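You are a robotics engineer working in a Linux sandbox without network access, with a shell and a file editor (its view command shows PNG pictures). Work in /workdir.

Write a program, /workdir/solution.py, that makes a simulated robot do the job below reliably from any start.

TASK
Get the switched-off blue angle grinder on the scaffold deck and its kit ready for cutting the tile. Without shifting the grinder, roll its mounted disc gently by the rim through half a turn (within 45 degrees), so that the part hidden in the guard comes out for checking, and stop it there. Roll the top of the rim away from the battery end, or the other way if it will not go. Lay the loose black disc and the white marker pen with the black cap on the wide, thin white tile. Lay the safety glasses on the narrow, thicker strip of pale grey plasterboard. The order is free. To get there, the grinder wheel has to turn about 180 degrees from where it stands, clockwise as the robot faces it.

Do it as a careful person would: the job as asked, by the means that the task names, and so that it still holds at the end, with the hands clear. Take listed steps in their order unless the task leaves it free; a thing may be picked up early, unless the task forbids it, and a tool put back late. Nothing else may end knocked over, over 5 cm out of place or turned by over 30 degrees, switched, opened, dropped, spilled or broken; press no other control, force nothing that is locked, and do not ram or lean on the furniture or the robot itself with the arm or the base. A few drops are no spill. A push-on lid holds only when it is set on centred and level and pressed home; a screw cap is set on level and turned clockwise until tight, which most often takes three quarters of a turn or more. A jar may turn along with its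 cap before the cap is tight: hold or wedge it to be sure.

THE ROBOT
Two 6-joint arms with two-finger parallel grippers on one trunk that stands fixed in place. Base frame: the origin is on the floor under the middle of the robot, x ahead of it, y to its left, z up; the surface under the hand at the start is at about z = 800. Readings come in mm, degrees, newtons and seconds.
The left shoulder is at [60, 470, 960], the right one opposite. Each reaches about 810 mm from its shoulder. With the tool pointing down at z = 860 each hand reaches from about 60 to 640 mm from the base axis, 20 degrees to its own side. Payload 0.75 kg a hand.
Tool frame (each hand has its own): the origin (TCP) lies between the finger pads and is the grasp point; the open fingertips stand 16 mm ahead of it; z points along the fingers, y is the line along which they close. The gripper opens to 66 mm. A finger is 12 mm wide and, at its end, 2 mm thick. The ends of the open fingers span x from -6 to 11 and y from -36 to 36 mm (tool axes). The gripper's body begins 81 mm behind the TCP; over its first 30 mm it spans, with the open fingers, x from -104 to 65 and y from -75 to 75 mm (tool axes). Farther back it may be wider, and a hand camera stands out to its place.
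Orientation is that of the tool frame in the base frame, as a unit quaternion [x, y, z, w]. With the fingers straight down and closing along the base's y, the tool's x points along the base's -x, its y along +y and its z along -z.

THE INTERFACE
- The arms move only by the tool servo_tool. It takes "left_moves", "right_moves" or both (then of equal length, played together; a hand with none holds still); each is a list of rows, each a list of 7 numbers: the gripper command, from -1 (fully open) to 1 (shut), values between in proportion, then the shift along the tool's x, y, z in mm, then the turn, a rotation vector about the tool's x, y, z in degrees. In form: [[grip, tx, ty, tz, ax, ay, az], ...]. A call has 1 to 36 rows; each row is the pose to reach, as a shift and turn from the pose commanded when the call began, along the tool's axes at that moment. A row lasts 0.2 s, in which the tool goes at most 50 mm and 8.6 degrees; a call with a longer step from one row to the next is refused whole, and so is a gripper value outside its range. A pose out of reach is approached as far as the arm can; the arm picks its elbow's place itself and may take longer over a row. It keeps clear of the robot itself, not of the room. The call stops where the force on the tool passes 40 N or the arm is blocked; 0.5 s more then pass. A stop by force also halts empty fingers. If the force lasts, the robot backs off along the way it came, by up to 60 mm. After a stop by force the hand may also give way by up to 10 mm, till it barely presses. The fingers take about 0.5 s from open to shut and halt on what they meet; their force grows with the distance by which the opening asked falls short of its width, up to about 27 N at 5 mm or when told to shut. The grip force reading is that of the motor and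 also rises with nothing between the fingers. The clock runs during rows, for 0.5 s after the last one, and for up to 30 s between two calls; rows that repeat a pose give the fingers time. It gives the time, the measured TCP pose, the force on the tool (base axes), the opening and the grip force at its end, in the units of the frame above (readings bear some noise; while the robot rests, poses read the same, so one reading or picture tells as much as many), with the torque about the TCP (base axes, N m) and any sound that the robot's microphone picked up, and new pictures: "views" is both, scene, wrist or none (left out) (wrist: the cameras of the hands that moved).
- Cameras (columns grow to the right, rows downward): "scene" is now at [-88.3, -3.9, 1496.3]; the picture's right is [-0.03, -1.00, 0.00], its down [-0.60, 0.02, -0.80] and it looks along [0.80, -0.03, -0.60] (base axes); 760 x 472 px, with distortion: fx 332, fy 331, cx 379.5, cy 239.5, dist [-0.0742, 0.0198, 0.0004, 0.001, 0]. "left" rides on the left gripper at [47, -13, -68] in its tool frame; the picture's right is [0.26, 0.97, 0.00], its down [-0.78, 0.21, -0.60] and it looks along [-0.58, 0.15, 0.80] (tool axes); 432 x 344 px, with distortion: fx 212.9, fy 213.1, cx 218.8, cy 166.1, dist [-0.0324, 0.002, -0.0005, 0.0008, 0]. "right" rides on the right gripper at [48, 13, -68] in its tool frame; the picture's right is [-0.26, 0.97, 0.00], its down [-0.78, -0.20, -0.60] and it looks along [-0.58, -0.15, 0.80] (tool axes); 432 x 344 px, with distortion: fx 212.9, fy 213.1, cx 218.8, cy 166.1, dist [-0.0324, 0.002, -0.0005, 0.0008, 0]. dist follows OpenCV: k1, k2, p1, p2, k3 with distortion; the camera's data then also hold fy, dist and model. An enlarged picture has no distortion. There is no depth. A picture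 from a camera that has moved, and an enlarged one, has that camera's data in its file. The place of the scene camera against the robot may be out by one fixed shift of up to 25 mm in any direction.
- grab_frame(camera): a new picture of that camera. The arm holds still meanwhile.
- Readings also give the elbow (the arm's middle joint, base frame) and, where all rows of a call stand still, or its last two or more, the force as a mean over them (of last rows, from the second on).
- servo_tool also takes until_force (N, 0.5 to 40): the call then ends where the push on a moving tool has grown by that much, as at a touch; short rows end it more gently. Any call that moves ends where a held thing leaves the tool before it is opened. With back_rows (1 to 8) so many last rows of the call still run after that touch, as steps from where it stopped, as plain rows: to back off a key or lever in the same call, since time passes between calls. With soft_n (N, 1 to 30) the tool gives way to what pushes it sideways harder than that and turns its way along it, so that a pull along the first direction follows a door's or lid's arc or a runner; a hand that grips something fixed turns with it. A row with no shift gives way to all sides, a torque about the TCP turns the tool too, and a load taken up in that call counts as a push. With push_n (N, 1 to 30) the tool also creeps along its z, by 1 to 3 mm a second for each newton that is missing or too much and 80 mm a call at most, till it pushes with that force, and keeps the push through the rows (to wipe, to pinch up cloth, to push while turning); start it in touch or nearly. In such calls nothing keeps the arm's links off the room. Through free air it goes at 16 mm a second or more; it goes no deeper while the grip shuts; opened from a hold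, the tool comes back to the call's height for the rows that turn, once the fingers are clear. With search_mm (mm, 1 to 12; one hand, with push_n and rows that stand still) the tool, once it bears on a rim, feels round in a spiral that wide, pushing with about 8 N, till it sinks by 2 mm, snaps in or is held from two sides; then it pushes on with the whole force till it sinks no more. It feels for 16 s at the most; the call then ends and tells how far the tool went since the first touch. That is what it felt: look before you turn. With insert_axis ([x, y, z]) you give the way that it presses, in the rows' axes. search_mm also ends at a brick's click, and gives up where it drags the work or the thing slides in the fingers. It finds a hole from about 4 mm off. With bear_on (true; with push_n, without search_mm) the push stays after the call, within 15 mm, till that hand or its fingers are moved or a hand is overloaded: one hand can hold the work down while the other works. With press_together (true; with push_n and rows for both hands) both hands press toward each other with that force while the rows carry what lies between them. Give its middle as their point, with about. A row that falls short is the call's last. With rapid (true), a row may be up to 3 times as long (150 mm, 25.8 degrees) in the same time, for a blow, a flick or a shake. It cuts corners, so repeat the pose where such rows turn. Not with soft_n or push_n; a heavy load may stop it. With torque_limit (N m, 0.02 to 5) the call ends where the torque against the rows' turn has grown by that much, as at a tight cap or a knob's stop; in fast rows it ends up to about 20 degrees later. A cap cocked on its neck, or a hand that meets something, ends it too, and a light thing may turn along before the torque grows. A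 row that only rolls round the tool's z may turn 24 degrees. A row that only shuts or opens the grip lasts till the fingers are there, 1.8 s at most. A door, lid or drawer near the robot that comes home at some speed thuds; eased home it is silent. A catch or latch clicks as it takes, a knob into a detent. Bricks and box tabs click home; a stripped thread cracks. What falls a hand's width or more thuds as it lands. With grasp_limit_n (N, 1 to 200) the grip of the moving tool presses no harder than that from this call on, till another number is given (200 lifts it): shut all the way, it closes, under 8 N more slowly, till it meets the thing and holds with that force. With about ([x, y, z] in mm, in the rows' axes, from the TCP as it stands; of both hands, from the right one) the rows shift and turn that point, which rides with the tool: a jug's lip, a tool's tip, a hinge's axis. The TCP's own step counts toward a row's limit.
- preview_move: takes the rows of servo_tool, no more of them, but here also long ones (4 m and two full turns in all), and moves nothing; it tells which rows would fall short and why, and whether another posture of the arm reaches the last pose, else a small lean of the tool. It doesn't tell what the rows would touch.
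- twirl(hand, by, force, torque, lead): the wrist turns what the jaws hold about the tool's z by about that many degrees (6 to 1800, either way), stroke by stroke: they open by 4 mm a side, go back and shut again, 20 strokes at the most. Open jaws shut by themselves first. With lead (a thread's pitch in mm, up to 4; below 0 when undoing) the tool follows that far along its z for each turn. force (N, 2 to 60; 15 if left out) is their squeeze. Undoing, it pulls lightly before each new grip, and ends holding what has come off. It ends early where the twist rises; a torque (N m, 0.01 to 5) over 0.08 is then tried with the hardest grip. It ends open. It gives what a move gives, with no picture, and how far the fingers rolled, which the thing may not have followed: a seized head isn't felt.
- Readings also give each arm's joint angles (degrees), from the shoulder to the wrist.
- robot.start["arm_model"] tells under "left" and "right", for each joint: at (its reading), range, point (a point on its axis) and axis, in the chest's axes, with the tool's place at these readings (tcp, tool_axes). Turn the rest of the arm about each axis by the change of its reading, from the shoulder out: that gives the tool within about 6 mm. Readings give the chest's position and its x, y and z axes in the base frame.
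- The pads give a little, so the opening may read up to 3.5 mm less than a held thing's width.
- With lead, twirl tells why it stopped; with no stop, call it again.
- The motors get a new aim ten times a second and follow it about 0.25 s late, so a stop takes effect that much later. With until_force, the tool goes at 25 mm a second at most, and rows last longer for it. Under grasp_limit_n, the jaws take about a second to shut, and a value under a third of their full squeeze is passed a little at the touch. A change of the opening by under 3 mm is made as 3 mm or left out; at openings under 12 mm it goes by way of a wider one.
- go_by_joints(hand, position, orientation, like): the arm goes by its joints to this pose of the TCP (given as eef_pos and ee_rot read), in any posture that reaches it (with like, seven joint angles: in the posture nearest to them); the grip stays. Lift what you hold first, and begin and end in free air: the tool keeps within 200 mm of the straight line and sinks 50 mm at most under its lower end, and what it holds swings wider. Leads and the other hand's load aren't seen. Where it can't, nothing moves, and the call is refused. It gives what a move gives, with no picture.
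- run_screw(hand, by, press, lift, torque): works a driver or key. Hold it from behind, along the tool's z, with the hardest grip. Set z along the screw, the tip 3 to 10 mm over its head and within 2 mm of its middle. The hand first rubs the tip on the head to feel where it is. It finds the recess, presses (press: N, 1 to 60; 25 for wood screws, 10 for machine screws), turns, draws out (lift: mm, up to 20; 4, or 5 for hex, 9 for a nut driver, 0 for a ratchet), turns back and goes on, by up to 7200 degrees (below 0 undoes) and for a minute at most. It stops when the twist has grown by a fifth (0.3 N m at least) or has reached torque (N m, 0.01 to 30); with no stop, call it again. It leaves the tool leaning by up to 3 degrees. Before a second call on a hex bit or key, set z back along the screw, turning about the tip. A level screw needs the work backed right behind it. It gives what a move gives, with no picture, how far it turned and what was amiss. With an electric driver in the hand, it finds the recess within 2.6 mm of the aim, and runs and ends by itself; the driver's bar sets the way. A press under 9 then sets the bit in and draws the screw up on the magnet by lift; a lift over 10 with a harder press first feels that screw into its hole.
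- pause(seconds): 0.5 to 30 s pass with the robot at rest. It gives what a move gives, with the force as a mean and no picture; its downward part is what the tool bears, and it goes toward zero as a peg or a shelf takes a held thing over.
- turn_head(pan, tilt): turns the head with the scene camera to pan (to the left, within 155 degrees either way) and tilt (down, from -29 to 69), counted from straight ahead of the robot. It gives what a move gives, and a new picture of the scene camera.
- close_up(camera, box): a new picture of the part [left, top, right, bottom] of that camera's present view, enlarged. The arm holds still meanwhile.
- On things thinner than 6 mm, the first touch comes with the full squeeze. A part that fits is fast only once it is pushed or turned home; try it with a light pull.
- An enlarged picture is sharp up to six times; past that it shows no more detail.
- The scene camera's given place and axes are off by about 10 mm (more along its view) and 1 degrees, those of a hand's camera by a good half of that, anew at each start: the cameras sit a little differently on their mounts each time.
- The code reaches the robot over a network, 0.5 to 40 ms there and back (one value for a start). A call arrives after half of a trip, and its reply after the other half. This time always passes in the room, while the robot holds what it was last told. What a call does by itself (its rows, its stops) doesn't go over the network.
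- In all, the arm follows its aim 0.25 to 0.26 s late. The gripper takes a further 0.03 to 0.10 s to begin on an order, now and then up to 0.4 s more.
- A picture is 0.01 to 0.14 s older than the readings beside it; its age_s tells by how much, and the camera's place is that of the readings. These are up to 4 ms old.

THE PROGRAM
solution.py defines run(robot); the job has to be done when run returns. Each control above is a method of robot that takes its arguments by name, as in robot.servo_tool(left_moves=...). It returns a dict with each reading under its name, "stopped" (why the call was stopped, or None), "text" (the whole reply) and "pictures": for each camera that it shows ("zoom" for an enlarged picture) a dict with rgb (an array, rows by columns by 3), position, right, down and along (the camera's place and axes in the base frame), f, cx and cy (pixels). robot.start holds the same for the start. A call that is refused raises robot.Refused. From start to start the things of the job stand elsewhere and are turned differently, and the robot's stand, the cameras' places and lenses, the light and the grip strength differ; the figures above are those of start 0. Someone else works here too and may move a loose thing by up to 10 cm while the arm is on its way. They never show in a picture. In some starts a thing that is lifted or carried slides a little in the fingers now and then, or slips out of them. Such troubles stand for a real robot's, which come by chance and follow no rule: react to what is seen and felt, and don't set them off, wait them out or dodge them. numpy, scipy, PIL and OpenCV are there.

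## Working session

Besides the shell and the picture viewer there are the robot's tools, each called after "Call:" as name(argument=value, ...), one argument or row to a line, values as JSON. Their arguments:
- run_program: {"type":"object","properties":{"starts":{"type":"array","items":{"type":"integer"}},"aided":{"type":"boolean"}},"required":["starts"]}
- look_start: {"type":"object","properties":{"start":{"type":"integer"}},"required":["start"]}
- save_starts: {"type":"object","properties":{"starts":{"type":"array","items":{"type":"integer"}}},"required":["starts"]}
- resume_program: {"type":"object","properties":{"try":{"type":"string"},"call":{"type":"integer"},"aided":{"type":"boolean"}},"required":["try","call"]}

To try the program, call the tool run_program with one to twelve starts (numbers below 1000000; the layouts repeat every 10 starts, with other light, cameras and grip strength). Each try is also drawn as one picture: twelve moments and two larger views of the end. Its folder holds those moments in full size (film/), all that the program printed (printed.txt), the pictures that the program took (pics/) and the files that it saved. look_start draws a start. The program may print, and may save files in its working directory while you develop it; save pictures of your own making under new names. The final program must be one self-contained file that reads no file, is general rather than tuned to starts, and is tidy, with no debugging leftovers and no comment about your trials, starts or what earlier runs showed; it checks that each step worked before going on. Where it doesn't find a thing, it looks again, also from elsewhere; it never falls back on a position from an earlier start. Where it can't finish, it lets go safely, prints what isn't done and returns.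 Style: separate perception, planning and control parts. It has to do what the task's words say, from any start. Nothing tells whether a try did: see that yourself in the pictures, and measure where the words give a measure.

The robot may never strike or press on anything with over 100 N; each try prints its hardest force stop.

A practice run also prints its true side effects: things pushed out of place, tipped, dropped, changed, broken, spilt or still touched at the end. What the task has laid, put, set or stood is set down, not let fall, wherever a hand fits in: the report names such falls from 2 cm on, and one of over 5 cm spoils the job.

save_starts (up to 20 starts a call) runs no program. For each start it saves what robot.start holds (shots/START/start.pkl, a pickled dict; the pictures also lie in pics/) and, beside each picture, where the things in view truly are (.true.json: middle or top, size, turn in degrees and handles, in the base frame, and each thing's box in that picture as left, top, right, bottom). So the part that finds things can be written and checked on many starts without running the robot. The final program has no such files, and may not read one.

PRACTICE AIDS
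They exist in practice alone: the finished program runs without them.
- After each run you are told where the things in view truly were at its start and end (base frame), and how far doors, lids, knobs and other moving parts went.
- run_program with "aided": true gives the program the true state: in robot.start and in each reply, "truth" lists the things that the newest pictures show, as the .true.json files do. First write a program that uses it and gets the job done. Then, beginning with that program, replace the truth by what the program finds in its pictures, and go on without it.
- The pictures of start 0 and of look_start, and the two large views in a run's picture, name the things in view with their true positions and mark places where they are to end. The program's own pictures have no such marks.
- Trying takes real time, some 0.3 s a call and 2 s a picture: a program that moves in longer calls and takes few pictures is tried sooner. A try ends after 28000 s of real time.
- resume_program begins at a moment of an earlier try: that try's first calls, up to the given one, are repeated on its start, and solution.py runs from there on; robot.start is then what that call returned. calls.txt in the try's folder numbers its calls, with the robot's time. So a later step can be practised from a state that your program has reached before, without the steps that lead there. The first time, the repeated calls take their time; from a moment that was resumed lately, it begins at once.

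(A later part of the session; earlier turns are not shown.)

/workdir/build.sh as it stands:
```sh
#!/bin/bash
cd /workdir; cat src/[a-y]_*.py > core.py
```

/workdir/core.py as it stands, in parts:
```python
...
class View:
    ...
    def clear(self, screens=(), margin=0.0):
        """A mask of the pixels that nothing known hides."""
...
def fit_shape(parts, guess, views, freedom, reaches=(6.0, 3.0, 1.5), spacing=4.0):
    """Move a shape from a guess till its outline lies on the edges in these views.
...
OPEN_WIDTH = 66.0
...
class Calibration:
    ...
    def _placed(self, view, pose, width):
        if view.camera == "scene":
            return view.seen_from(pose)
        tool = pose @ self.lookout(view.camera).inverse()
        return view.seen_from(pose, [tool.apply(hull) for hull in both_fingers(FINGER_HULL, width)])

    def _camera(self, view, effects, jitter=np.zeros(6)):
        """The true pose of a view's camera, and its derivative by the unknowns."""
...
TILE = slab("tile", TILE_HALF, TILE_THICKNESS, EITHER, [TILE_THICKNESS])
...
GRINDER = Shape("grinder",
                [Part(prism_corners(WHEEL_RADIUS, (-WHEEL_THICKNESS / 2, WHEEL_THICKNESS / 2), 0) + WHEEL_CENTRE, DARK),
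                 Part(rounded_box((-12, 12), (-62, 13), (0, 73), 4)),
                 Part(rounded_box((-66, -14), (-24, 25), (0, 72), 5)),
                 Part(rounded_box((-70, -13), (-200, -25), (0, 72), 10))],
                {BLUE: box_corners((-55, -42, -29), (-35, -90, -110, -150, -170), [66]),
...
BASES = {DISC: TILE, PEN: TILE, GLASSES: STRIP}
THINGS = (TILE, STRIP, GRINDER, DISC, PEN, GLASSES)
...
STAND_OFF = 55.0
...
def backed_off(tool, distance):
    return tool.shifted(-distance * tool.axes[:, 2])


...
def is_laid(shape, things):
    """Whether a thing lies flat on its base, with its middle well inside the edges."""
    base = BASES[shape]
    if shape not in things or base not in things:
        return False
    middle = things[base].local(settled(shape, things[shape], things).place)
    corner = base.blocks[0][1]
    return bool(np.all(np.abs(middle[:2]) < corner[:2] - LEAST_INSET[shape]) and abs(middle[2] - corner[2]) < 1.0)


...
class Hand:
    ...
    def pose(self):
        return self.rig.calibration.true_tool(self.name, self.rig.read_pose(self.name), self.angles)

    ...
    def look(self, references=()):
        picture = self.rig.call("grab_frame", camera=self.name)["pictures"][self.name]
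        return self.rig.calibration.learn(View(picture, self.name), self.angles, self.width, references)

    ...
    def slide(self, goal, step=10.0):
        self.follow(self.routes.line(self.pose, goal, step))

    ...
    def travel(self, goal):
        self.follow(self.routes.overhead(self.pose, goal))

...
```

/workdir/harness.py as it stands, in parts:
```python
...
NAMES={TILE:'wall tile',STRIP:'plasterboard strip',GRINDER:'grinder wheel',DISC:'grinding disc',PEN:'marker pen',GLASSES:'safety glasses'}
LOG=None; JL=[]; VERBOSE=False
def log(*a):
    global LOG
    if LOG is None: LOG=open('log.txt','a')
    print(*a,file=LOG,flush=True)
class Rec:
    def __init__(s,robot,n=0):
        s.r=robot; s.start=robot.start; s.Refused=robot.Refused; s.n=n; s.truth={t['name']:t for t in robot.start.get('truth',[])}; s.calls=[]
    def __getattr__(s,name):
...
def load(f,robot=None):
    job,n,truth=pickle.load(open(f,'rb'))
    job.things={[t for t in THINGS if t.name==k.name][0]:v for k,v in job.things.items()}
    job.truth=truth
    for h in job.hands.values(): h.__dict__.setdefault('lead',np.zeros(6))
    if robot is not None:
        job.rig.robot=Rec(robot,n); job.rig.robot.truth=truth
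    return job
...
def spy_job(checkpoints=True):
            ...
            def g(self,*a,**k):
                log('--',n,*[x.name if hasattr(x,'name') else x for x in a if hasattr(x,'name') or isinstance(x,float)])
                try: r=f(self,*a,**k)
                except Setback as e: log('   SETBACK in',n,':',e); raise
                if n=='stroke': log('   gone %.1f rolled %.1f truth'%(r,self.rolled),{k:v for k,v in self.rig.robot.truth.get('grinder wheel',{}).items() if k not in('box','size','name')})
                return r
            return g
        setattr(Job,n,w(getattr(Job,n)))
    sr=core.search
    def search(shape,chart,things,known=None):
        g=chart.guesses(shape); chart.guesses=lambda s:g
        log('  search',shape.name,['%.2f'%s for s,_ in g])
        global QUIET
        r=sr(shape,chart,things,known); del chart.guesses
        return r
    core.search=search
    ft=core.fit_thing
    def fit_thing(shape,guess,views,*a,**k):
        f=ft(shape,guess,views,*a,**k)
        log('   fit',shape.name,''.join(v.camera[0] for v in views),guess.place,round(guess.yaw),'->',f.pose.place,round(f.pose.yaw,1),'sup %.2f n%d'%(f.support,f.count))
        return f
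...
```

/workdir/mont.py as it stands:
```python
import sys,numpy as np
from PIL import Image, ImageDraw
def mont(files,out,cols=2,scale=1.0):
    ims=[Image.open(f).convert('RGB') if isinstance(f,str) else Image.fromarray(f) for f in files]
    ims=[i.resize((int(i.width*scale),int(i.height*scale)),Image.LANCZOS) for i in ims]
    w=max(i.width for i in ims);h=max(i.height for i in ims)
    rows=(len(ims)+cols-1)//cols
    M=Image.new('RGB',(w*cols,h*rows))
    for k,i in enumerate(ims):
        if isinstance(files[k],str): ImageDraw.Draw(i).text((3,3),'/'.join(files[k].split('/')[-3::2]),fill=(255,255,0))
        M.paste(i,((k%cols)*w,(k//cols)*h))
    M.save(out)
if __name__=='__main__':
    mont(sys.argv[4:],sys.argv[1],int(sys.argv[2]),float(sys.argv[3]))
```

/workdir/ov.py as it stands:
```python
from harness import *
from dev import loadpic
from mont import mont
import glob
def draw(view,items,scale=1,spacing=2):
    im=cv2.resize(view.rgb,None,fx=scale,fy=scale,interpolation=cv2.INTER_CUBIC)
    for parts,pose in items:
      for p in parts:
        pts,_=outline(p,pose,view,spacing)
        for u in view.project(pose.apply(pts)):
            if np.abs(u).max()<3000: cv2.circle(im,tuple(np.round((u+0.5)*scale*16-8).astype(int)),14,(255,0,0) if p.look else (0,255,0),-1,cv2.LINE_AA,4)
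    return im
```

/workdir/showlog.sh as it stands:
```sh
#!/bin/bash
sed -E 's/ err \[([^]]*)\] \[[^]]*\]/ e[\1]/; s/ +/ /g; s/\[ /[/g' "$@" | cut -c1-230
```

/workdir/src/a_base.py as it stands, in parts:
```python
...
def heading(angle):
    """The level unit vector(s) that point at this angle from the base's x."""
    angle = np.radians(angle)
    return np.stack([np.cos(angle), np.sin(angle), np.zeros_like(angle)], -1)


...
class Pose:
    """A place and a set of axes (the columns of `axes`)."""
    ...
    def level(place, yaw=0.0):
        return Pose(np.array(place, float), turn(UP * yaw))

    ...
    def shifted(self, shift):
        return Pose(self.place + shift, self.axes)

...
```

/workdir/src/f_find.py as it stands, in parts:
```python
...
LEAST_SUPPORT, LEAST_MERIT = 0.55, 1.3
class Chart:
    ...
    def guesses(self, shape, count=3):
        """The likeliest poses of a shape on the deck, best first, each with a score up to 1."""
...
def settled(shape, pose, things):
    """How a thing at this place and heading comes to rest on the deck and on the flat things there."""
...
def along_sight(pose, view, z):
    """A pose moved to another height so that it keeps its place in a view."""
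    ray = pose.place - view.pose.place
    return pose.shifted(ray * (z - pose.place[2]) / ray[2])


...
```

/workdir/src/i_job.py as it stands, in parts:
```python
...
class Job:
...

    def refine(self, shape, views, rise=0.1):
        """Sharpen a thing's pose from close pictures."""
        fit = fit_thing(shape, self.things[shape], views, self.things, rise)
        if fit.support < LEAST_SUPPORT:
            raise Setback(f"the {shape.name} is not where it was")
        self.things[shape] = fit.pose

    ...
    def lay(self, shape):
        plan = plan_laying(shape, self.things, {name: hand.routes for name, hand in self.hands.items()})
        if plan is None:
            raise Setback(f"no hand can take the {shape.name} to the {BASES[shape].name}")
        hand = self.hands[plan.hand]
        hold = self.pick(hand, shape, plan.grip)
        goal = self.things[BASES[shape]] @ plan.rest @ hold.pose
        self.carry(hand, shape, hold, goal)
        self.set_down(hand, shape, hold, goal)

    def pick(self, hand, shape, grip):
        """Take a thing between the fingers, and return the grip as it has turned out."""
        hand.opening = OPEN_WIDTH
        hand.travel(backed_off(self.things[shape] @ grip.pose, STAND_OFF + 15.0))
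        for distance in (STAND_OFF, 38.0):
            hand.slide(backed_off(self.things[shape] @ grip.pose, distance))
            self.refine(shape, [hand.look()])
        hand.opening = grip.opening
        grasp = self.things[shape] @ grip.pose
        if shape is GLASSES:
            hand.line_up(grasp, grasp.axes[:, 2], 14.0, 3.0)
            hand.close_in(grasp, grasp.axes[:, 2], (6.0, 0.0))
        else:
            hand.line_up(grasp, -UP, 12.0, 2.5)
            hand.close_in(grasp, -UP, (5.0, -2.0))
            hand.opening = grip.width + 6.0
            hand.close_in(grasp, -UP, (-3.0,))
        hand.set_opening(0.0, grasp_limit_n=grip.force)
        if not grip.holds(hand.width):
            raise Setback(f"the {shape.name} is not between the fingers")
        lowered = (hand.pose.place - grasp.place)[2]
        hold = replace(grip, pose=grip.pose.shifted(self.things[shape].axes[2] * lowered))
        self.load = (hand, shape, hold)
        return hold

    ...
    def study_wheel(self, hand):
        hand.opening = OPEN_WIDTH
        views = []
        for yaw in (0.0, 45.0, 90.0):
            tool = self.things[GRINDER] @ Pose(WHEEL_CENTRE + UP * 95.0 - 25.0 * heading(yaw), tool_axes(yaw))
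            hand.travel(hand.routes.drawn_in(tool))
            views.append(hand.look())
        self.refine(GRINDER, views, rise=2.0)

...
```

```bash
cd /workdir && python3 - <<'EOF'
s=open('src/f_find.py').read()
s=s[:s.index("def fit_thing")]+'''def fit_thing(shape, guess, views, rise=0.0):
    """Fit a thing that is at rest; its height may be off by about `rise`."""
    return fit_shape(shape.parts, guess, views, np.array([0.0, 0.0, 3.5, 7.0, 7.0, rise]))


def fit_near(shape, guess, views):
    """Fit a thing in close pictures, from a guess that may be a centimetre or two off."""
    starts = [guess, *(guess.shifted(9.0 * way) for way in heading(np.arange(0.0, 360.0, 60.0)))]
    fits = [fit_thing(shape, start, views, rise=1.5) for start in starts]
    best = max(fits, key=lambda fit: fit.support * np.sqrt(fit.count))
    return fit_thing(shape, best.pose, views, rise=1.5)


def search(shape, chart, things, known=None):
    """Where a chart shows a thing, or None; `known` is where it was last."""
    def fitted(guess):
        if shape.sole is not None:
            for _ in range(2):
                rest = settled(shape, guess, things)
                guess = Pose(along_sight(guess, chart.views[0], rest.place[2]).place, rest.axes)
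        elif known is not None:
            guess = along_sight(guess, chart.views[0], known.place[2])
        return fit_thing(shape, guess, chart.views)

    score, fit = max(((score, fitted(guess)) for score, guess in chart.guesses(shape)),
                     key=lambda entry: entry[0] + entry[1].support)
    if score + fit.support > LEAST_MERIT:
        return fit.pose
    if known is not None and (fit := fitted(known)).support > LEAST_SUPPORT:
        return fit.pose
    return None


'''
open('src/f_find.py','w').write(s)
s=open('src/i_job.py').read()
s=s.replace('''    def refine(self, shape, views, rise=0.1):
        """Sharpen a thing's pose from close pictures."""
        fit = fit_thing(shape, self.things[shape], views, self.things, rise)''','''    def refine(self, shape, views):
        """Sharpen a thing's pose from close pictures."""
        fit = fit_near(shape, self.things[shape], views)''')
s=s.replace("self.refine(GRINDER, views, rise=2.0)","self.refine(GRINDER, views)")
s=s.replace('''        hold = self.pick(hand, shape, plan.grip)
        goal = self.things[BASES[shape]] @ plan.rest @ hold.pose
''','''        base = BASES[shape]
        hand.opening = OPEN_WIDTH
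        hand.travel(backed_off(self.things[base] @ plan.rest @ plan.grip.pose, 100.0))
        self.refine(base, [hand.look()])
        hold = self.pick(hand, shape, plan.grip)
        goal = self.things[base] @ plan.rest @ hold.pose
''')
s=s.replace('''        hand.opening = OPEN_WIDTH
        hand.travel(backed_off(self.things[shape] @ grip.pose, STAND_OFF + 15.0))
        for distance in (STAND_OFF, 38.0):
            hand.slide(backed_off(self.things[shape] @ grip.pose, distance))
            self.refine(shape, [hand.look()])
''','''        hand.travel(backed_off(self.things[shape] @ grip.pose, 90.0))
        self.refine(shape, [hand.look()])
        for distance in (STAND_OFF, 32.0):
            hand.slide(backed_off(self.things[shape] @ grip.pose, distance))
            self.refine(shape, [hand.look()])
''')
open('src/i_job.py','w').write(s)
s=open('harness.py').read()
a=s.index("    sr=core.search")
s=s[:a]+'''    sr=core.search; ft=core.fit_thing; fn=core.fit_near; fits=[]
    def fit_thing(*a,**k):
        f=ft(*a,**k); fits.append(f); return f
    core.fit_thing=fit_thing
    def search(shape,chart,things,known=None):
        g=chart.guesses(shape); chart.guesses=lambda s:g; fits.clear()
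        r=sr(shape,chart,things,known); del chart.guesses
        log('  search',shape.name,' '.join('%.2f+%.2f'%(s,f.support) for (s,_),f in zip(g+[(0,0)],fits)),'NONE' if r is None else '')
        return r
    core.search=search
    def fit_near(shape,guess,views):
        fits.clear(); f=fn(shape,guess,views); t=REC[0].truth.get(NAMES[shape])
        log('   near',shape.name,guess.place,round(guess.yaw),'->',f.pose.place,round(f.pose.yaw,1),'sup %.2f n%d'%(f.support,f.count),'d',(f.pose.place-t['centre'])[:2] if t else '',' '.join('%.2f'%x.support for x in fits[:-1]))
        return f
    core.fit_near=fit_near
'''
s=s.replace("s.r=robot; s.start","REC[:]=[s]; s.r=robot; s.start").replace("LOG=None;","REC=[]; LOG=None;")
open('harness.py','w').write(s)
EOF
./build.sh; python3 -c "import solution"; cat > brief.sh <<'EOF'
#!/bin/bash
# short digest of a run's log
for d in "$@"; do echo "##### $d"; ./showlog.sh $d/log.txt | awk '
/^===== survey/{n++; print; show=(n==1); next}
/^(tile|plaster|grinder|loose|marker|safety)/{ if(show||full) {sub(/ true \[[^]]*\] [^ ]*/,""); printf "%s | ",$0}; next}
/^ undone/{ if(show) print ""; print; next}
/^ search/{ if(n==0||/NONE/) printf "%s;",$0; next}
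/^ #/{ if(/stopped|blocked/) print; else if(/ n3 tip [^e]* F/ && ($(NF-2)>6)) {print prev; print}; prev=$0; next}
/^saved|^-- (pick|carry|set_down|stroke)/{next}
/^ gone/{ match($0,/now.: [-0-9.]*/); printf "%s %s %s | ",$2,$4,substr($0,RSTART,RLENGTH); next}
{print}'; done
EOF
chmod +x brief.sh
```

```text
(no output)
```

Call:
run_program(
  starts=[21,28],
  aided=true,
)

```text
start 21: the program ran to its end; ended at 467 s after 280 calls; force stops 0; side effects: none; picture: runs/015_start21/film.png
truly, at the start (base frame, mm): grinder wheel middle [435.0, -198.0, 851.0], turned to -0.0 degrees (shut 0.0, open 360.0); grinding disc middle [522.0, -327.0, 803.0], turned 30.0 degrees; wall tile middle [371.0, 37.0, 803.0], turned 112.0 degrees; marker pen middle [544.0, -171.0, 809.0], turned -101.0 degrees; safety glasses middle [398.0, 261.0, 813.0], turned -178.0 degrees; plasterboard strip middle [623.0, 128.0, 810.0], turned -122.0 degrees; angle grinder switch middle [344.0, -298.0, 877.0], turned to -0.0 degrees (shut 0.0, open 60.0); angle grinder middle [346.0, -317.0, 836.0], turned 67.0 degrees; battery pack middle [286.0, -423.0, 845.0], turned 67.0 degrees; steel square middle [610.0, 36.0, 802.0], turned -22.0 degrees; pack A catch middle [266.0, -472.0, 844.0], turned to -0.0 degrees (shut 0.0, open 28.0)
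truly, at the end (base frame, mm): grinder wheel middle [436.0, -198.0, 851.0], turned to 182.6 degrees (shut 0.0, open 360.0); grinding disc middle [409.0, 34.0, 810.0], turned -51.0 degrees; wall tile middle [371.0, 37.0, 803.0], turned 112.0 degrees; marker pen middle [312.0, 15.0, 816.0], turned -68.0 degrees; safety glasses middle [611.0, 131.0, 829.0], turned 62.0 degrees; plasterboard strip middle [623.0, 128.0, 810.0], turned -122.0 degrees; pack A catch middle [266.0, -472.0, 844.0], turned to -0.0 degrees (shut 0.0, open 28.0); battery pack middle [287.0, -423.0, 845.0], turned 67.0 degrees; angle grinder switch middle [345.0, -299.0, 877.0], turned to -0.0 degrees (shut 0.0, open 60.0); cordless screwdriver chuck middle [546.0, 578.0, 824.0], turned to -0.0 degrees (shut 0.0, open 360.0); angle grinder middle [347.0, -318.0, 836.0], turned 67.0 degrees; screwdriver direction switch middle [618.0, 531.0, 855.0], turned to -0.0 degrees (shut 0.0, open 60.0); long stud offcut middle [464.0, 763.0, 815.0], turned -89.0 degrees; cordless screwdriver run button middle [625.0, 557.0, 824.0], slid to -0.0 (shut 0.0, open 4.0); cordless screwdriver middle [644.0, 543.0, 824.0], turned 144.0 degrees; carpenter pencil middle [630.0, -600.0, 803.0], turned 0.0 degrees
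truly, parts that move: grinder wheel turns from 0 (shut) to 360 (open) degrees: -0 at the start, -0.8 to 182.6 on the way, 182.6 at the end; angle grinder switch turns from 0 (shut) to 60 (open) degrees: -0 at the start, -0 to -0 on the way, -0 at the end; pack A catch turns from 0 (shut) to 28 (open) degrees: -0 at the start, -0 to -0 on the way, -0 at the end; cordless screwdriver chuck turns from 0 (shut) to 360 (open) degrees: -0 at the start, -0 to -0 on the way, -0 at the end; screwdriver direction switch turns from 0 (shut) to 60 (open) degrees: -0 at the start, -0 to -0 on the way, -0 at the end; cordless screwdriver run button slides from 0 (shut) to 4 (open) mm: -0 at the start, -0 to -0 on the way, -0 at the end
Setback: the safety glasses is not where it was.
Setback: the safety glasses is not where it was.
Setback: the safety glasses is not where it was.
Done: all three things are laid, and the wheel has turned by 178 degrees.

start 28: the program ran to its end; ended at 400 s after 235 calls; force stops 0; side effects: none; picture: runs/015_start28/film.png
truly, at the start (base frame, mm): grinder wheel middle [485.0, -148.0, 851.0], turned to -0.0 degrees (shut 0.0, open 360.0); grinding disc middle [572.0, -277.0, 803.0], turned 30.0 degrees; wall tile middle [413.0, 95.0, 803.0], turned 6.0 degrees; marker pen middle [593.0, -16.0, 809.0], turned 21.0 degrees; safety glasses middle [386.0, 303.0, 813.0], turned 107.0 degrees; plasterboard strip middle [673.0, 178.0, 810.0], turned -122.0 degrees; angle grinder switch middle [394.0, -248.0, 877.0], turned to -0.0 degrees (shut 0.0, open 60.0); angle grinder middle [396.0, -267.0, 836.0], turned 67.0 degrees; battery pack middle [336.0, -373.0, 845.0], turned 67.0 degrees; steel square middle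 [660.0, 86.0, 802.0], turned -22.0 degrees; pack A catch middle [316.0, -422.0, 844.0], turned to -0.0 degrees (shut 0.0, open 28.0)
truly, at the end (base frame, mm): grinder wheel middle [485.0, -148.0, 851.0], turned to 190.6 degrees (shut 0.0, open 360.0); grinding disc middle [403.0, 59.0, 810.0], turned 19.0 degrees; wall tile middle [414.0, 93.0, 803.0], turned 6.0 degrees; marker pen middle [398.0, 157.0, 816.0], turned 20.0 degrees; safety glasses middle [668.0, 163.0, 829.0], turned 56.0 degrees; plasterboard strip middle [673.0, 178.0, 810.0], turned -122.0 degrees; pack A catch middle [316.0, -422.0, 844.0], turned to -0.0 degrees (shut 0.0, open 28.0); battery pack middle [336.0, -373.0, 845.0], turned 67.0 degrees; angle grinder switch middle [395.0, -248.0, 877.0], turned to -0.0 degrees (shut 0.0, open 60.0); cordless screwdriver chuck middle [596.0, 628.0, 824.0], turned to -0.0 degrees (shut 0.0, open 360.0); angle grinder middle [396.0, -267.0, 836.0], turned 67.0 degrees; screwdriver direction switch middle [668.0, 581.0, 855.0], turned to -0.0 degrees (shut 0.0, open 60.0); long stud offcut middle [514.0, 813.0, 815.0], turned -89.0 degrees
truly, parts that move: grinder wheel turns from 0 (shut) to 360 (open) degrees: -0 at the start, -1 to 190.6 on the way, 190.6 at the end; angle grinder switch turns from 0 (shut) to 60 (open) degrees: -0 at the start, -0 to -0 on the way, -0 at the end; pack A catch turns from 0 (shut) to 28 (open) degrees: -0 at the start, -0 to -0 on the way, -0 at the end; cordless screwdriver chuck turns from 0 (shut) to 360 (open) degrees: -0 at the start, -0 to -0 on the way, -0 at the end; screwdriver direction switch turns from 0 (shut) to 60 (open) degrees: -0 at the start, -0 to -0 on the way, -0 at the end
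Setback: the safety glasses is not where it was.
Done: all three things are laid, and the wheel has turned by 179 degrees.
```

```bash
cd /workdir && ./brief.sh runs/015_start21 runs/015_start28 | cut -c1-420
```

```text
##### runs/015_start21
 search tile 0.95+1.00 0.57+0.43 0.57+0.44 ; search plasterboard strip 0.94+1.00 0.62+0.49 0.58+0.46 ; search grinder 0.73+0.65 0.72+0.43 0.69+0.21 ; search loose disc 0.87+0.92 0.80+0.35 0.60+0.24 ; search marker pen 0.93+0.81 0.83+0.46 0.83+0.45 ; search safety glasses 0.95+0.78 0.71+0.19 0.71+0.00 ;===== survey t=84 cpu 6.0
tile [366.4 39.6 800. ] 113.0 d [-4.6 2.6] | plasterboard strip [623.9 137.3 800. ] 59.8 d [0.9 9.3] | grinder [431.7 -191.7 800. ] -28.3 d [-3.3 6.3] | loose disc [526.2 -320.5 800. ] -3.4 d [4.2 6.5] | marker pen [546.6 -165.1 800. ] -101.1 d [2.6 5.9] | safety glasses [390.2 262.9 800. ] 92.7 d [-7.8 1.9] | 
 undone ['loose disc', 'marker pen', 'safety glasses', 'grinder']
-- see_to loose disc
 near tile [366.4 39.6 800. ] 113 -> [369.1 41.8 798.5] 112.8 sup 0.89 n87 d [-1.9 4.8] 0.89 0.89 0.90 0.89 0.57 0.55 0.75
 near loose disc [526.2 -320.5 800. ] -3 -> [524.3 -320.2 797. ] -1.5 sup 0.77 n64 d [2.3 6.8] 0.79 0.77 0.78 0.79 0.78 0.79 0.77
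 near loose disc [524.3 -320.2 797. ] -2 -> [523.7 -319.9 798.9] -0.2 sup 0.85 n55 d [1.7 7.1] 0.88 0.86 0.82 0.86 0.86 0.79 0.86
 near loose disc [523.7 -319.9 798.9] 0 -> [523.4 -319.9 799.4] -0.2 sup 0.89 n54 d [1.4 7.1] 0.87 0.85 0.89 0.85 0.89 0.85 0.67
 #66 r n2 tip [533.2 -352.7 801.4] e[1.7 -0.4 4.2] F [9. 2. 13.] w 55.1 3.5 slack 94 
 #67 r n3 tip [533.1 -352.7 801.4] F [10. 2. 13.] w 48.2 24.9 slack 94 
===== survey t=141 cpu 6.4
 undone ['marker pen', 'safety glasses', 'grinder']
-- see_to marker pen
 near tile [366.3 40.5 798.5] 113 -> [367.4 42.2 799.6] 112.7 sup 0.81 n94 d [-3.6 5.2] 0.83 0.84 0.81 0.65 0.62 0.55 0.83
 near marker pen [544.3 -168.3 800. ] -101 -> [540.5 -170.1 802.9] -99.8 sup 0.89 n79 d [-3.5 0.9] 0.90 0.37 0.83 0.83 0.90 0.79 0.37
 near marker pen [540.5 -170.1 802.9] -100 -> [541.4 -170.1 805.9] -99.9 sup 0.89 n79 d [-2.6 0.9] 0.89 0.60 0.83 0.50 0.45 0.79 0.83
 near marker pen [541.4 -170.1 805.9] -100 -> [541.7 -164.7 806.7] -99.9 sup 0.84 n79 d [-2.3 6.3] 0.87 0.44 0.85 0.85 0.42 0.84 0.81
 #103 r n1 tip [542.9 -164.5 804.2] e[1.2 -0.4 -1. ] F [19. 10. -2.] w 24.1 0.0 slack 41 
 #104 r n3 tip [543. -164.7 804.1] F [24. 14. 0.] w 16.6 25.1 slack 41 
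===== survey t=194 cpu 6.8
 undone ['safety glasses', 'grinder']
-- see_to safety glasses
 near plasterboard strip [621.4 137.4 800. ] 60 -> [615.1 123.7 796.3] 59.6 sup 0.97 n99 d [-7.9 -4.3] 0.98 0.98 0.93 0.98 0.98 0.98 0.97
 near safety glasses [389. 263.5 800. ] 92 -> [387.6 263.9 799.8] 92.5 sup 0.69 n72 d [-10.4 2.9] 0.69 0.69 0.69 0.69 0.69 0.67 0.69
 near safety glasses [387.6 263.9 799.8] 93 -> [387.1 263.2 800.8] 92.6 sup 0.60 n63 d [-10.9 2.2] 0.62 0.62 0.60 0.60 0.60 0.60 0.61
 near safety glasses [387.1 263.2 800.8] 93 -> [387. 262.7 801.4] 93.0 sup 0.51 n57 d [-11. 1.7] 0.52 0.52 0.51 0.51 0.51 0.53 0.51
 SETBACK in pick : the safety glasses is not where it was
 SETBACK in see_to : the safety glasses is not where it was
-- let_go
===== survey t=229 cpu 7.7
 undone ['safety glasses', 'grinder']
-- see_to safety glasses
 near plasterboard strip [625.5 137.2 796.3] 60 -> [614.4 134.3 804.2] 59.6 sup 0.98 n94 d [-8.6 6.3] 0.97 0.80 0.80 0.97 0.98 0.95 0.95
 near safety glasses [389.1 263.5 800. ] 92 -> [388.2 263.5 799.6] 92.6 sup 0.70 n69 d [-9.8 2.5] 0.70 0.70 0.71 0.71 0.70 0.70 0.70
 near safety glasses [388.2 263.5 799.6] 93 -> [387.4 263. 800.7] 92.6 sup 0.62 n60 d [-10.6 2. ] 0.61 0.61 0.61 0.61 0.61 0.61 0.61
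 near safety glasses [387.4 263. 800.7] 93 -> [387.7 263.1 801.1] 92.3 sup 0.52 n56 d [-10.3 2.1] 0.51 0.52 0.49 0.52 0.54 0.52 0.54
 SETBACK in pick : the safety glasses is not where it was
 SETBACK in see_to : the safety glasses is not where it was
-- let_go
===== survey t=266 cpu 7.7
 undone ['safety glasses', 'grinder']
-- see_to safety glasses
 near plasterboard strip [617.7 136.8 804.2] 60 -> [614.9 134.6 803.6] 59.7 sup 0.98 n93 d [-8.1 6.6] 0.98 0.96 0.98 0.98 0.98 0.98 0.96
 near safety glasses [389.3 263.4 800. ] 92 -> [388.4 262.8 799.9] 92.6 sup 0.69 n71 d [-9.6 1.8] 0.69 0.68 0.69 0.69 0.69 0.68 0.69
 near safety glasses [388.4 262.8 799.9] 93 -> [387.7 262.7 801. ] 92.6 sup 0.60 n62 d [-10.3 1.7] 0.60 0.60 0.60 0.60 0.60 0.60 0.60
 near safety glasses [387.7 262.7 801. ] 93 -> [387.4 262.3 801.1] 93.0 sup 0.54 n56 d [-10.6 1.3] 0.54 0.54 0.54 0.54 0.54 0.54 0.53
 SETBACK in pick : the safety glasses is not where it was
 SETBACK in see_to : the safety glasses is not where it was
-- let_go
===== survey t=302 cpu 7.6
 undone ['safety glasses', 'grinder']
-- see_to grinder
-- study_wheel right
 near grinder [432.4 -193.6 800. ] -23 -> [433.9 -193.6 798.5] -21.4 sup 0.99 n85 d [-1.1 4.4] 0.95 0.41 0.98 0.36 0.42 0.99 0.72
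 #192 r n2 tip [440.2 -180.3 886.3] e[1.6 1.2 3.1] F [20. 16. 0.] w 21.7 0.0 slack 48 
 #193 r n3 tip [438.8 -179.3 884.9] F [17. 16. 1.] w 6.1 7.4 slack 49 
36.7 36.7 now': 36.9 |  #202 r n2 tip [438.9 -181. 883.7] e[0.3 0.6 0.5] F [19. 17. 0.] w 22.1 0.0 slack 49 
 #203 r n3 tip [437.9 -180.4 883.8] F [10. 9. -0.] w 6.1 8.4 slack 49 
38.1 74.8 now': 75.6 |  #212 r n3 tip [439.2 -181.6 883.2] e[0.6 -0. 0. ] F [18. 16. 1.] w 22.2 0.0 slack 50 
 #213 r n3 tip [438.3 -181.2 882.8] F [-3. -0. 0.] w 6.1 7.9 slack 50 
37.4 112.2 now': 114.3 |  #222 r n2 tip [438.5 -182.7 884.6] e[-0.1 -1.2 1.5] F [17. 15. 1.] w 22.2 0.0 slack 51 
 #223 r n3 tip [438. -182.8 884.9] F [12. 12. 1.] w 6.1 8.0 slack 51 
36.7 148.9 now': 152.1 |  #232 r n1 tip [437.5 -183.7 883.2] e[-0.3 -0.2 -0.6] F [21. 17. -1.] w 22.1 0.0 slack 62 
 #233 r n3 tip [437.3 -183.8 883.2] F [17. 14. -1.] w 6.0 7.7 slack 63 
28.9 177.8 now': 182.6 | ===== survey t=403 cpu 7.0
 undone ['safety glasses']
-- see_to safety glasses
 near plasterboard strip [618.1 137. 803.6] 60 -> [615.1 134.3 804.3] 59.4 sup 0.99 n96 d [-7.9 6.3] 0.99 0.99 0.99 0.99 0.99 0.99 0.99
 near safety glasses [389.4 263.5 800. ] 92 -> [388.9 263. 799.7] 92.7 sup 0.71 n69 d [-9.1 2. ] 0.71 0.71 0.71 0.71 0.70 0.71 0.71
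 near safety glasses [388.9 263. 799.7] 93 -> [388. 262.5 800.7] 92.8 sup 0.61 n61 d [-10. 1.5] 0.62 0.61 0.61 0.61 0.61 0.62 0.61
 near safety glasses [388. 262.5 800.7] 93 -> [388.2 262.7 800.9] 92.4 sup 0.55 n58 d [-9.8 1.7] 0.52 0.53 0.51 0.53 0.53 0.53 0.54
 #257 l n2 tip [398.7 289.6 815. ] e[-0.8 0.2 -0.5] F [4. -6. 5.] w 23.7 0.0 slack 150 
 #258 l n3 tip [399.6 291.7 815. ] F [-4. 4. 7.] w 3.6 15.2 slack 150 
===== survey t=467 cpu 7.2
 undone []
##### runs/015_start28
 search tile 0.95+0.85 0.66+0.41 0.59+0.49 ; search plasterboard strip 0.89+0.80 0.64+0.50 0.62+0.51 ; search grinder 0.77+1.00 0.75+0.45 0.71+0.39 ; search loose disc 0.95+0.96 0.77+0.23 0.71+0.29 ; search marker pen 0.93+0.82 0.85+0.51 0.83+0.58 ; search safety glasses 0.94+0.71 0.70+0.15 0.70+0.18 ;===== survey t=85 cpu 6.0
tile [411.2 92. 800. ] 5.1 d [-1.8 -3. ] | plasterboard strip [682.9 173.9 800. ] 58.2 d [9.9 -4.1] | grinder [482.5 -152.3 800. ] -24.0 d [-2.5 -4.3] | loose disc [570.8 -283.9 800. ] -0.7 d [-1.2 -6.9] | marker pen [594. -21.5 800. ] 20.2 d [1. -5.5] | safety glasses [386.3 300.3 800. ] 15.6 d [0.3 -2.7] | 
 undone ['loose disc', 'marker pen', 'safety glasses', 'grinder']
-- see_to loose disc
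 near tile [411.2 92. 800. ] 5 -> [413.2 92.5 800.2] 4.8 sup 0.96 n77 d [0.2 -2.5] 0.97 0.96 0.96 0.94 0.97 0.95 0.82
 near loose disc [570.8 -283.9 800. ] -1 -> [568.1 -281.2 799.9] -2.0 sup 0.97 n59 d [-3.9 -4.2] 0.97 0.97 0.97 0.97 0.97 0.98 0.22
 near loose disc [568.1 -281.2 799.9] -2 -> [567.5 -281. 800.2] -0.7 sup 0.93 n55 d [-4.5 -4. ] 0.95 0.95 0.95 0.93 0.95 0.95 0.95
 near loose disc [567.5 -281. 800.2] -1 -> [567. -280.4 800.4] 0.2 sup 1.00 n53 d [-5. -3.4] 1.00 1.00 1.00 1.00 1.00 1.00 0.87
 #66 r n1 tip [576.7 -309.4 801.2] e[-0.1 3. 2.7] F [6. 2. 16.] w 54.1 0.2 slack 96 
 #67 r n3 tip [576.9 -307.6 801.4] F [1. 0. 11.] w 48.3 24.6 slack 97 
===== survey t=154 cpu 6.9
 undone ['marker pen', 'safety glasses', 'grinder']
-- see_to marker pen
 near tile [410.5 92.6 800.2] 5 -> [410.6 92.5 800.2] 5.0 sup 0.97 n107 d [-2.4 -2.5] 0.97 0.54 0.66 0.70 0.58 0.89 0.96
 near marker pen [591.5 -20.5 800. ] 20 -> [587.6 -20.3 805.2] 20.4 sup 0.80 n92 d [-5.4 -4.3] 0.79 0.78 0.78 0.65 0.73 0.71 0.42
 near marker pen [587.6 -20.3 805.2] 20 -> [588.6 -20. 804.1] 20.3 sup 0.88 n92 d [-4.4 -4. ] 0.88 0.80 0.83 0.71 0.86 0.76 0.41
 near marker pen [588.6 -20. 804.1] 20 -> [589.4 -20.3 803.5] 20.2 sup 0.85 n92 d [-3.6 -4.3] 0.86 0.80 0.75 0.66 0.87 0.87 0.51
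 #103 r n1 tip [568.9 -27.5 805.1] e[0.3 0.9 0.4] F [20. 22. 1.] w 23.5 0.1 slack 20 
 #104 r n3 tip [568.5 -27.1 805.2] F [21. 23. 0.] w 16.7 25.0 slack 21 
===== survey t=206 cpu 7.0
 undone ['safety glasses', 'grinder']
-- see_to safety glasses
 near plasterboard strip [679.3 174.9 800. ] 58 -> [672.7 153. 792.6] 58.5 sup 0.98 n99 d [-0.3 -25. ] 1.00 0.80 0.83 0.93 1.00 1.00 0.98
 near safety glasses [385.2 300.2 800. ] 15 -> [383.8 301.2 799.2] 15.9 sup 0.84 n70 d [-2.2 -1.8] 0.84 0.83 0.84 0.84 0.84 0.83 0.84
 near safety glasses [383.8 301.2 799.2] 16 -> [370.9 301.1 799.9] 0.7 sup 0.21 n61 d [-72.1 -2.9] 0.23 0.00 0.00 0.22 0.21 0.21 0.00
 SETBACK in pick : the safety glasses is not where it was
 SETBACK in see_to : the safety glasses is not where it was
-- let_go
===== survey t=239 cpu 7.7
 undone ['safety glasses', 'grinder']
-- see_to safety glasses
 near plasterboard strip [684.9 176.4 792.6] 59 -> [671. 151.5 792.3] 58.6 sup 0.95 n101 d [-2. -26.5] 0.79 0.79 0.78 0.80 0.99 0.94 0.80
 near safety glasses [479.4 300.8 800. ] 18 -> [480. 301.3 798.7] 18.8 sup 0.86 n71 d [-2. -2.7] 0.86 0.81 0.86 0.87 0.86 0.87 0.89
 near safety glasses [480. 301.3 798.7] 19 -> [479.6 301.6 799.6] 18.8 sup 0.75 n64 d [-2.4 -2.4] 0.75 0.72 0.72 0.75 0.75 0.73 0.73
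 near safety glasses [479.6 301.6 799.6] 19 -> [480.2 301.1 799.2] 19.2 sup 0.75 n56 d [-1.8 -2.9] 0.75 0.77 0.75 0.75 0.75 0.72 0.75
 #154 l n2 tip [502. 321.4 814.8] e[0.7 -0.5 0.2] F [-10. 5. 5.] w 24.1 0.1 slack 224 
 #155 l n3 tip [502.7 321.2 815.4] F [-9. 5. 4.] w 4.4 15.2 slack 223 
===== survey t=295 cpu 7.7
 undone ['grinder']
-- see_to grinder
-- study_wheel right
 near grinder [480.2 -150.4 800. ] -24 -> [481.2 -150.4 798.7] -22.4 sup 1.00 n83 d [-3.8 -2.4] 1.00 0.25 1.00 0.44 0.47 1.00 0.61
 #186 r n3 tip [486.2 -138.9 882.4] e[0.1 -0.4 -0.8] F [3. 2. 5.] w 22.1 0.2 slack 42 
 #187 r n3 tip [486.2 -139.2 879.5] F [-18. -14. -1.] w 6.5 8.2 slack 42 
36.3 36.3 now': 38.0 |  #196 r n2 tip [486.1 -138.2 885.4] e[-0.1 0.2 2.2] F [2. 3. 6.] w 22.4 0.0 slack 41 
 #197 r n3 tip [485.9 -139.6 882. ] F [-0. -0. 4.] w 6.1 7.9 slack 42 
39.7 75.9 now': 79.9 |  #206 r n2 tip [485.8 -139.7 879.9] e[-0.3 -1.3 -3.3] F [0. 1. -6.] w 22.4 0.0 slack 43 
 #207 r n3 tip [485.5 -140.1 882.3] F [-5. -4. -1.] w 6.1 8.3 slack 42 
33.8 109.7 now': 116.7 |  #216 r n3 tip [485.9 -138. 882.8] e[-0.2 0.4 -0.5] F [3. 3. 1.] w 22.4 0.0 slack 42 
 #217 r n3 tip [486.3 -139.1 882.2] F [6. 3. 3.] w 6.1 7.9 slack 42 
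35.4 145.1 now': 154.5 |  #226 r n1 tip [485.2 -139.3 884.3] e[-0.6 0. 0.7] F [-12. -9. 0.] w 22.1 0.0 slack 38 
 #227 r n3 tip [486. -139.7 882.6] F [-20. -17. 1.] w 6.1 8.0 slack 37 
34.0 179.1 now': 190.6 | ===== survey t=400 cpu 7.8
 undone []
```

```bash
cd /workdir && python3 - <<'EOF'
s=open('harness.py').read()
s=s.replace("        fits.clear(); f=fn(shape,guess,views); t=REC[0].truth.get(NAMES[shape])\n","        fits.clear(); f=fn(shape,guess,views); t=REC[0].truth.get(NAMES[shape])\n        pickle.dump((REC[0].n,shape.name,guess,[bare(v) for v in views],f,t),open('near.pkl','ab'))\n")
s+='''
def bare(v):
    v=copy.copy(v); v.__dict__.pop('shade',None); return v
def items(f):
    with open(f,'rb') as h:
        while True:
            try: yield pickle.load(h)
            except EOFError: return
SH={t.name:t for t in THINGS}
'''
s=s.replace("        g=chart.guesses(shape); chart.guesses=lambda s:g; fits.clear()\n","        g=chart.guesses(shape); chart.guesses=lambda s:g; fits.clear()\n        if shape is TILE: pickle.dump((REC[0].n,[bare(v) for v in chart.views],copy.deepcopy(REC[0].truth)),open('surveys.pkl','ab'))\n")
open('harness.py','w').write(s)
EOF
grep -n "grab_frame" runs/015_start28/calls.txt | tail -22 | cut -c1-60 | tr '\n' ';'; echo; grep -n "grab_frame" runs/015_start21/calls.txt | sed -n 17,30p | cut -c1-60| tr '\n' ';'; ls runs/015_start28/pics | grep -v json | tr '\n' ' '; ls runs/015_start21/pics | grep -v json | tr '\n' ' '
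```

```text
38:38 66.8 s grab_frame;41:41 72.0 s grab_frame;44:44 77.0 s grab_frame;46:46 81.0 s grab_frame;53:53 108.0 s grab_frame;56:56 113.1 s grab_frame;58:58 114.9 s grab_frame;60:60 116.7 s grab_frame;91:91 167.0 s grab_frame;93:93 170.6 s grab_frame;95:95 172.1 s grab_frame;97:97 173.6 s grab_frame;125:125 220.3 s grab_frame;128:128 226.1 s grab_frame;130:130 228.0 s grab_frame;142:142 253.7 s grab_frame;145:145 259.3 s grab_frame;147:147 261.1 s grab_frame;149:149 262.7 s grab_frame;176:176 307.7 s grab_frame;178:178 310.8 s grab_frame;180:180 313.9 s grab_frame;
53:53 98.2 s grab_frame;56:56 103.3 s grab_frame;58:58 105.2 s grab_frame;60:60 106.5 s grab_frame;91:91 153.4 s grab_frame;93:93 157.6 s grab_frame;95:95 159.2 s grab_frame;97:97 160.8 s grab_frame;126:126 207.6 s grab_frame;130:130 217.0 s grab_frame;132:132 218.8 s grab_frame;134:134 220.3 s grab_frame;145:145 244.1 s grab_frame;149:149 253.6 s grab_frame;000_left.png 000_right.png 000_scene.png 001_scene.png 006_zoom.png 007_zoom.png 008_zoom.png 011_left.png 013_left.png 016_left.png 018_left.png 022_left.png 026_left.png 030_left.png 032_left.png 036_right.png 039_right.png 041_right.png 044_right.png 048_right.png 052_right.png 056_right.png 058_right.png 061_zoom.png 062_zoom.png 063_zoom.png 067_right.png 071_right.png 073_right.png 075_right.png 106_zoom.png 107_zoom.png 108_zoom.png 112_right.png 114_right.png 116_right.png 119_right.png 145_zoom.png 146_zoom.png 147_zoom.png 151_left.png 154_left.png 156_left.png 164_zoom.png 165_zoom.png 166_zoom.png 170_left.png 173_left.png 175_left.png 177_left.png 202_zoom.png 203_zoom.png 204_zoom.png 207_right.png 210_right.png 212_right.png 269_zoom.png 270_zoom.png 271_zoom.png 000_left.png 000_right.png 000_scene.png 001_scene.png 006_zoom.png 007_zoom.png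 008_zoom.png 010_left.png 013_left.png 015_left.png 018_left.png 022_left.png 025_left.png 029_left.png 032_left.png 036_right.png 038_right.png 041_right.png 043_right.png 047_right.png 051_right.png 054_right.png 057_right.png 059_zoom.png 060_zoom.png 061_zoom.png 065_right.png 069_right.png 071_right.png 073_right.png 104_zoom.png 105_zoom.png 106_zoom.png 110_right.png 112_right.png 115_right.png 117_right.png 144_zoom.png 145_zoom.png 146_zoom.png 150_left.png 155_left.png 157_left.png 159_left.png 166_zoom.png 167_zoom.png 168_zoom.png 172_left.png 176_left.png 178_left.png 180_left.png 187_zoom.png 188_zoom.png 189_zoom.png 193_left.png 197_left.png 200_left.png 202_left.png 208_zoom.png 209_zoom.png 210_zoom.png 213_right.png 215_right.png 217_right.png 274_zoom.png 275_zoom.png 276_zoom.png 280_left.png 284_left.png 286_left.png 288_left.png 316_zoom.png 317_zoom.png 318_zoom.png 
```

```bash
cd /workdir && cat > t20.py <<'EOF'
from ov import *
def wviews(j):
    c=j.rig.calibration
    return [c._placed(s.view,c._camera(s.view,s.effects,s.jitter)[0],66.) for s in c.sightings if s.view.camera!='scene']
ims=[]
j=load('runs/015_start28/s3.pkl'); V=wviews(j); print(len(V))
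j2=load('runs/015_start21/s2.pkl'); V2=wviews(j2); print(len(V2))
j3=load('runs/015_start21/s3.pkl'); V3=wviews(j3); print(len(V3))
ims.append(draw(V[-3],[(STRIP.parts,Pose.level([672.7,153,792.6],58.5))],1.7))
ims.append(draw(V2[-1],[(PEN.parts,Pose.level([541.7,-164.7,806.7],-99.9))],1.7))
ims.append(draw(V3[-1],[(GLASSES.parts,Pose.level([387,262.7,801.4],93))],1.7))
ims.append(draw(V[23],[(PEN.parts,Pose.level([589.4,-20.3,803.5],20.2))],1.7))
mont(ims,'tmp/m.png',2)
EOF
python3 t20.py
```

```text
25
22
26
```

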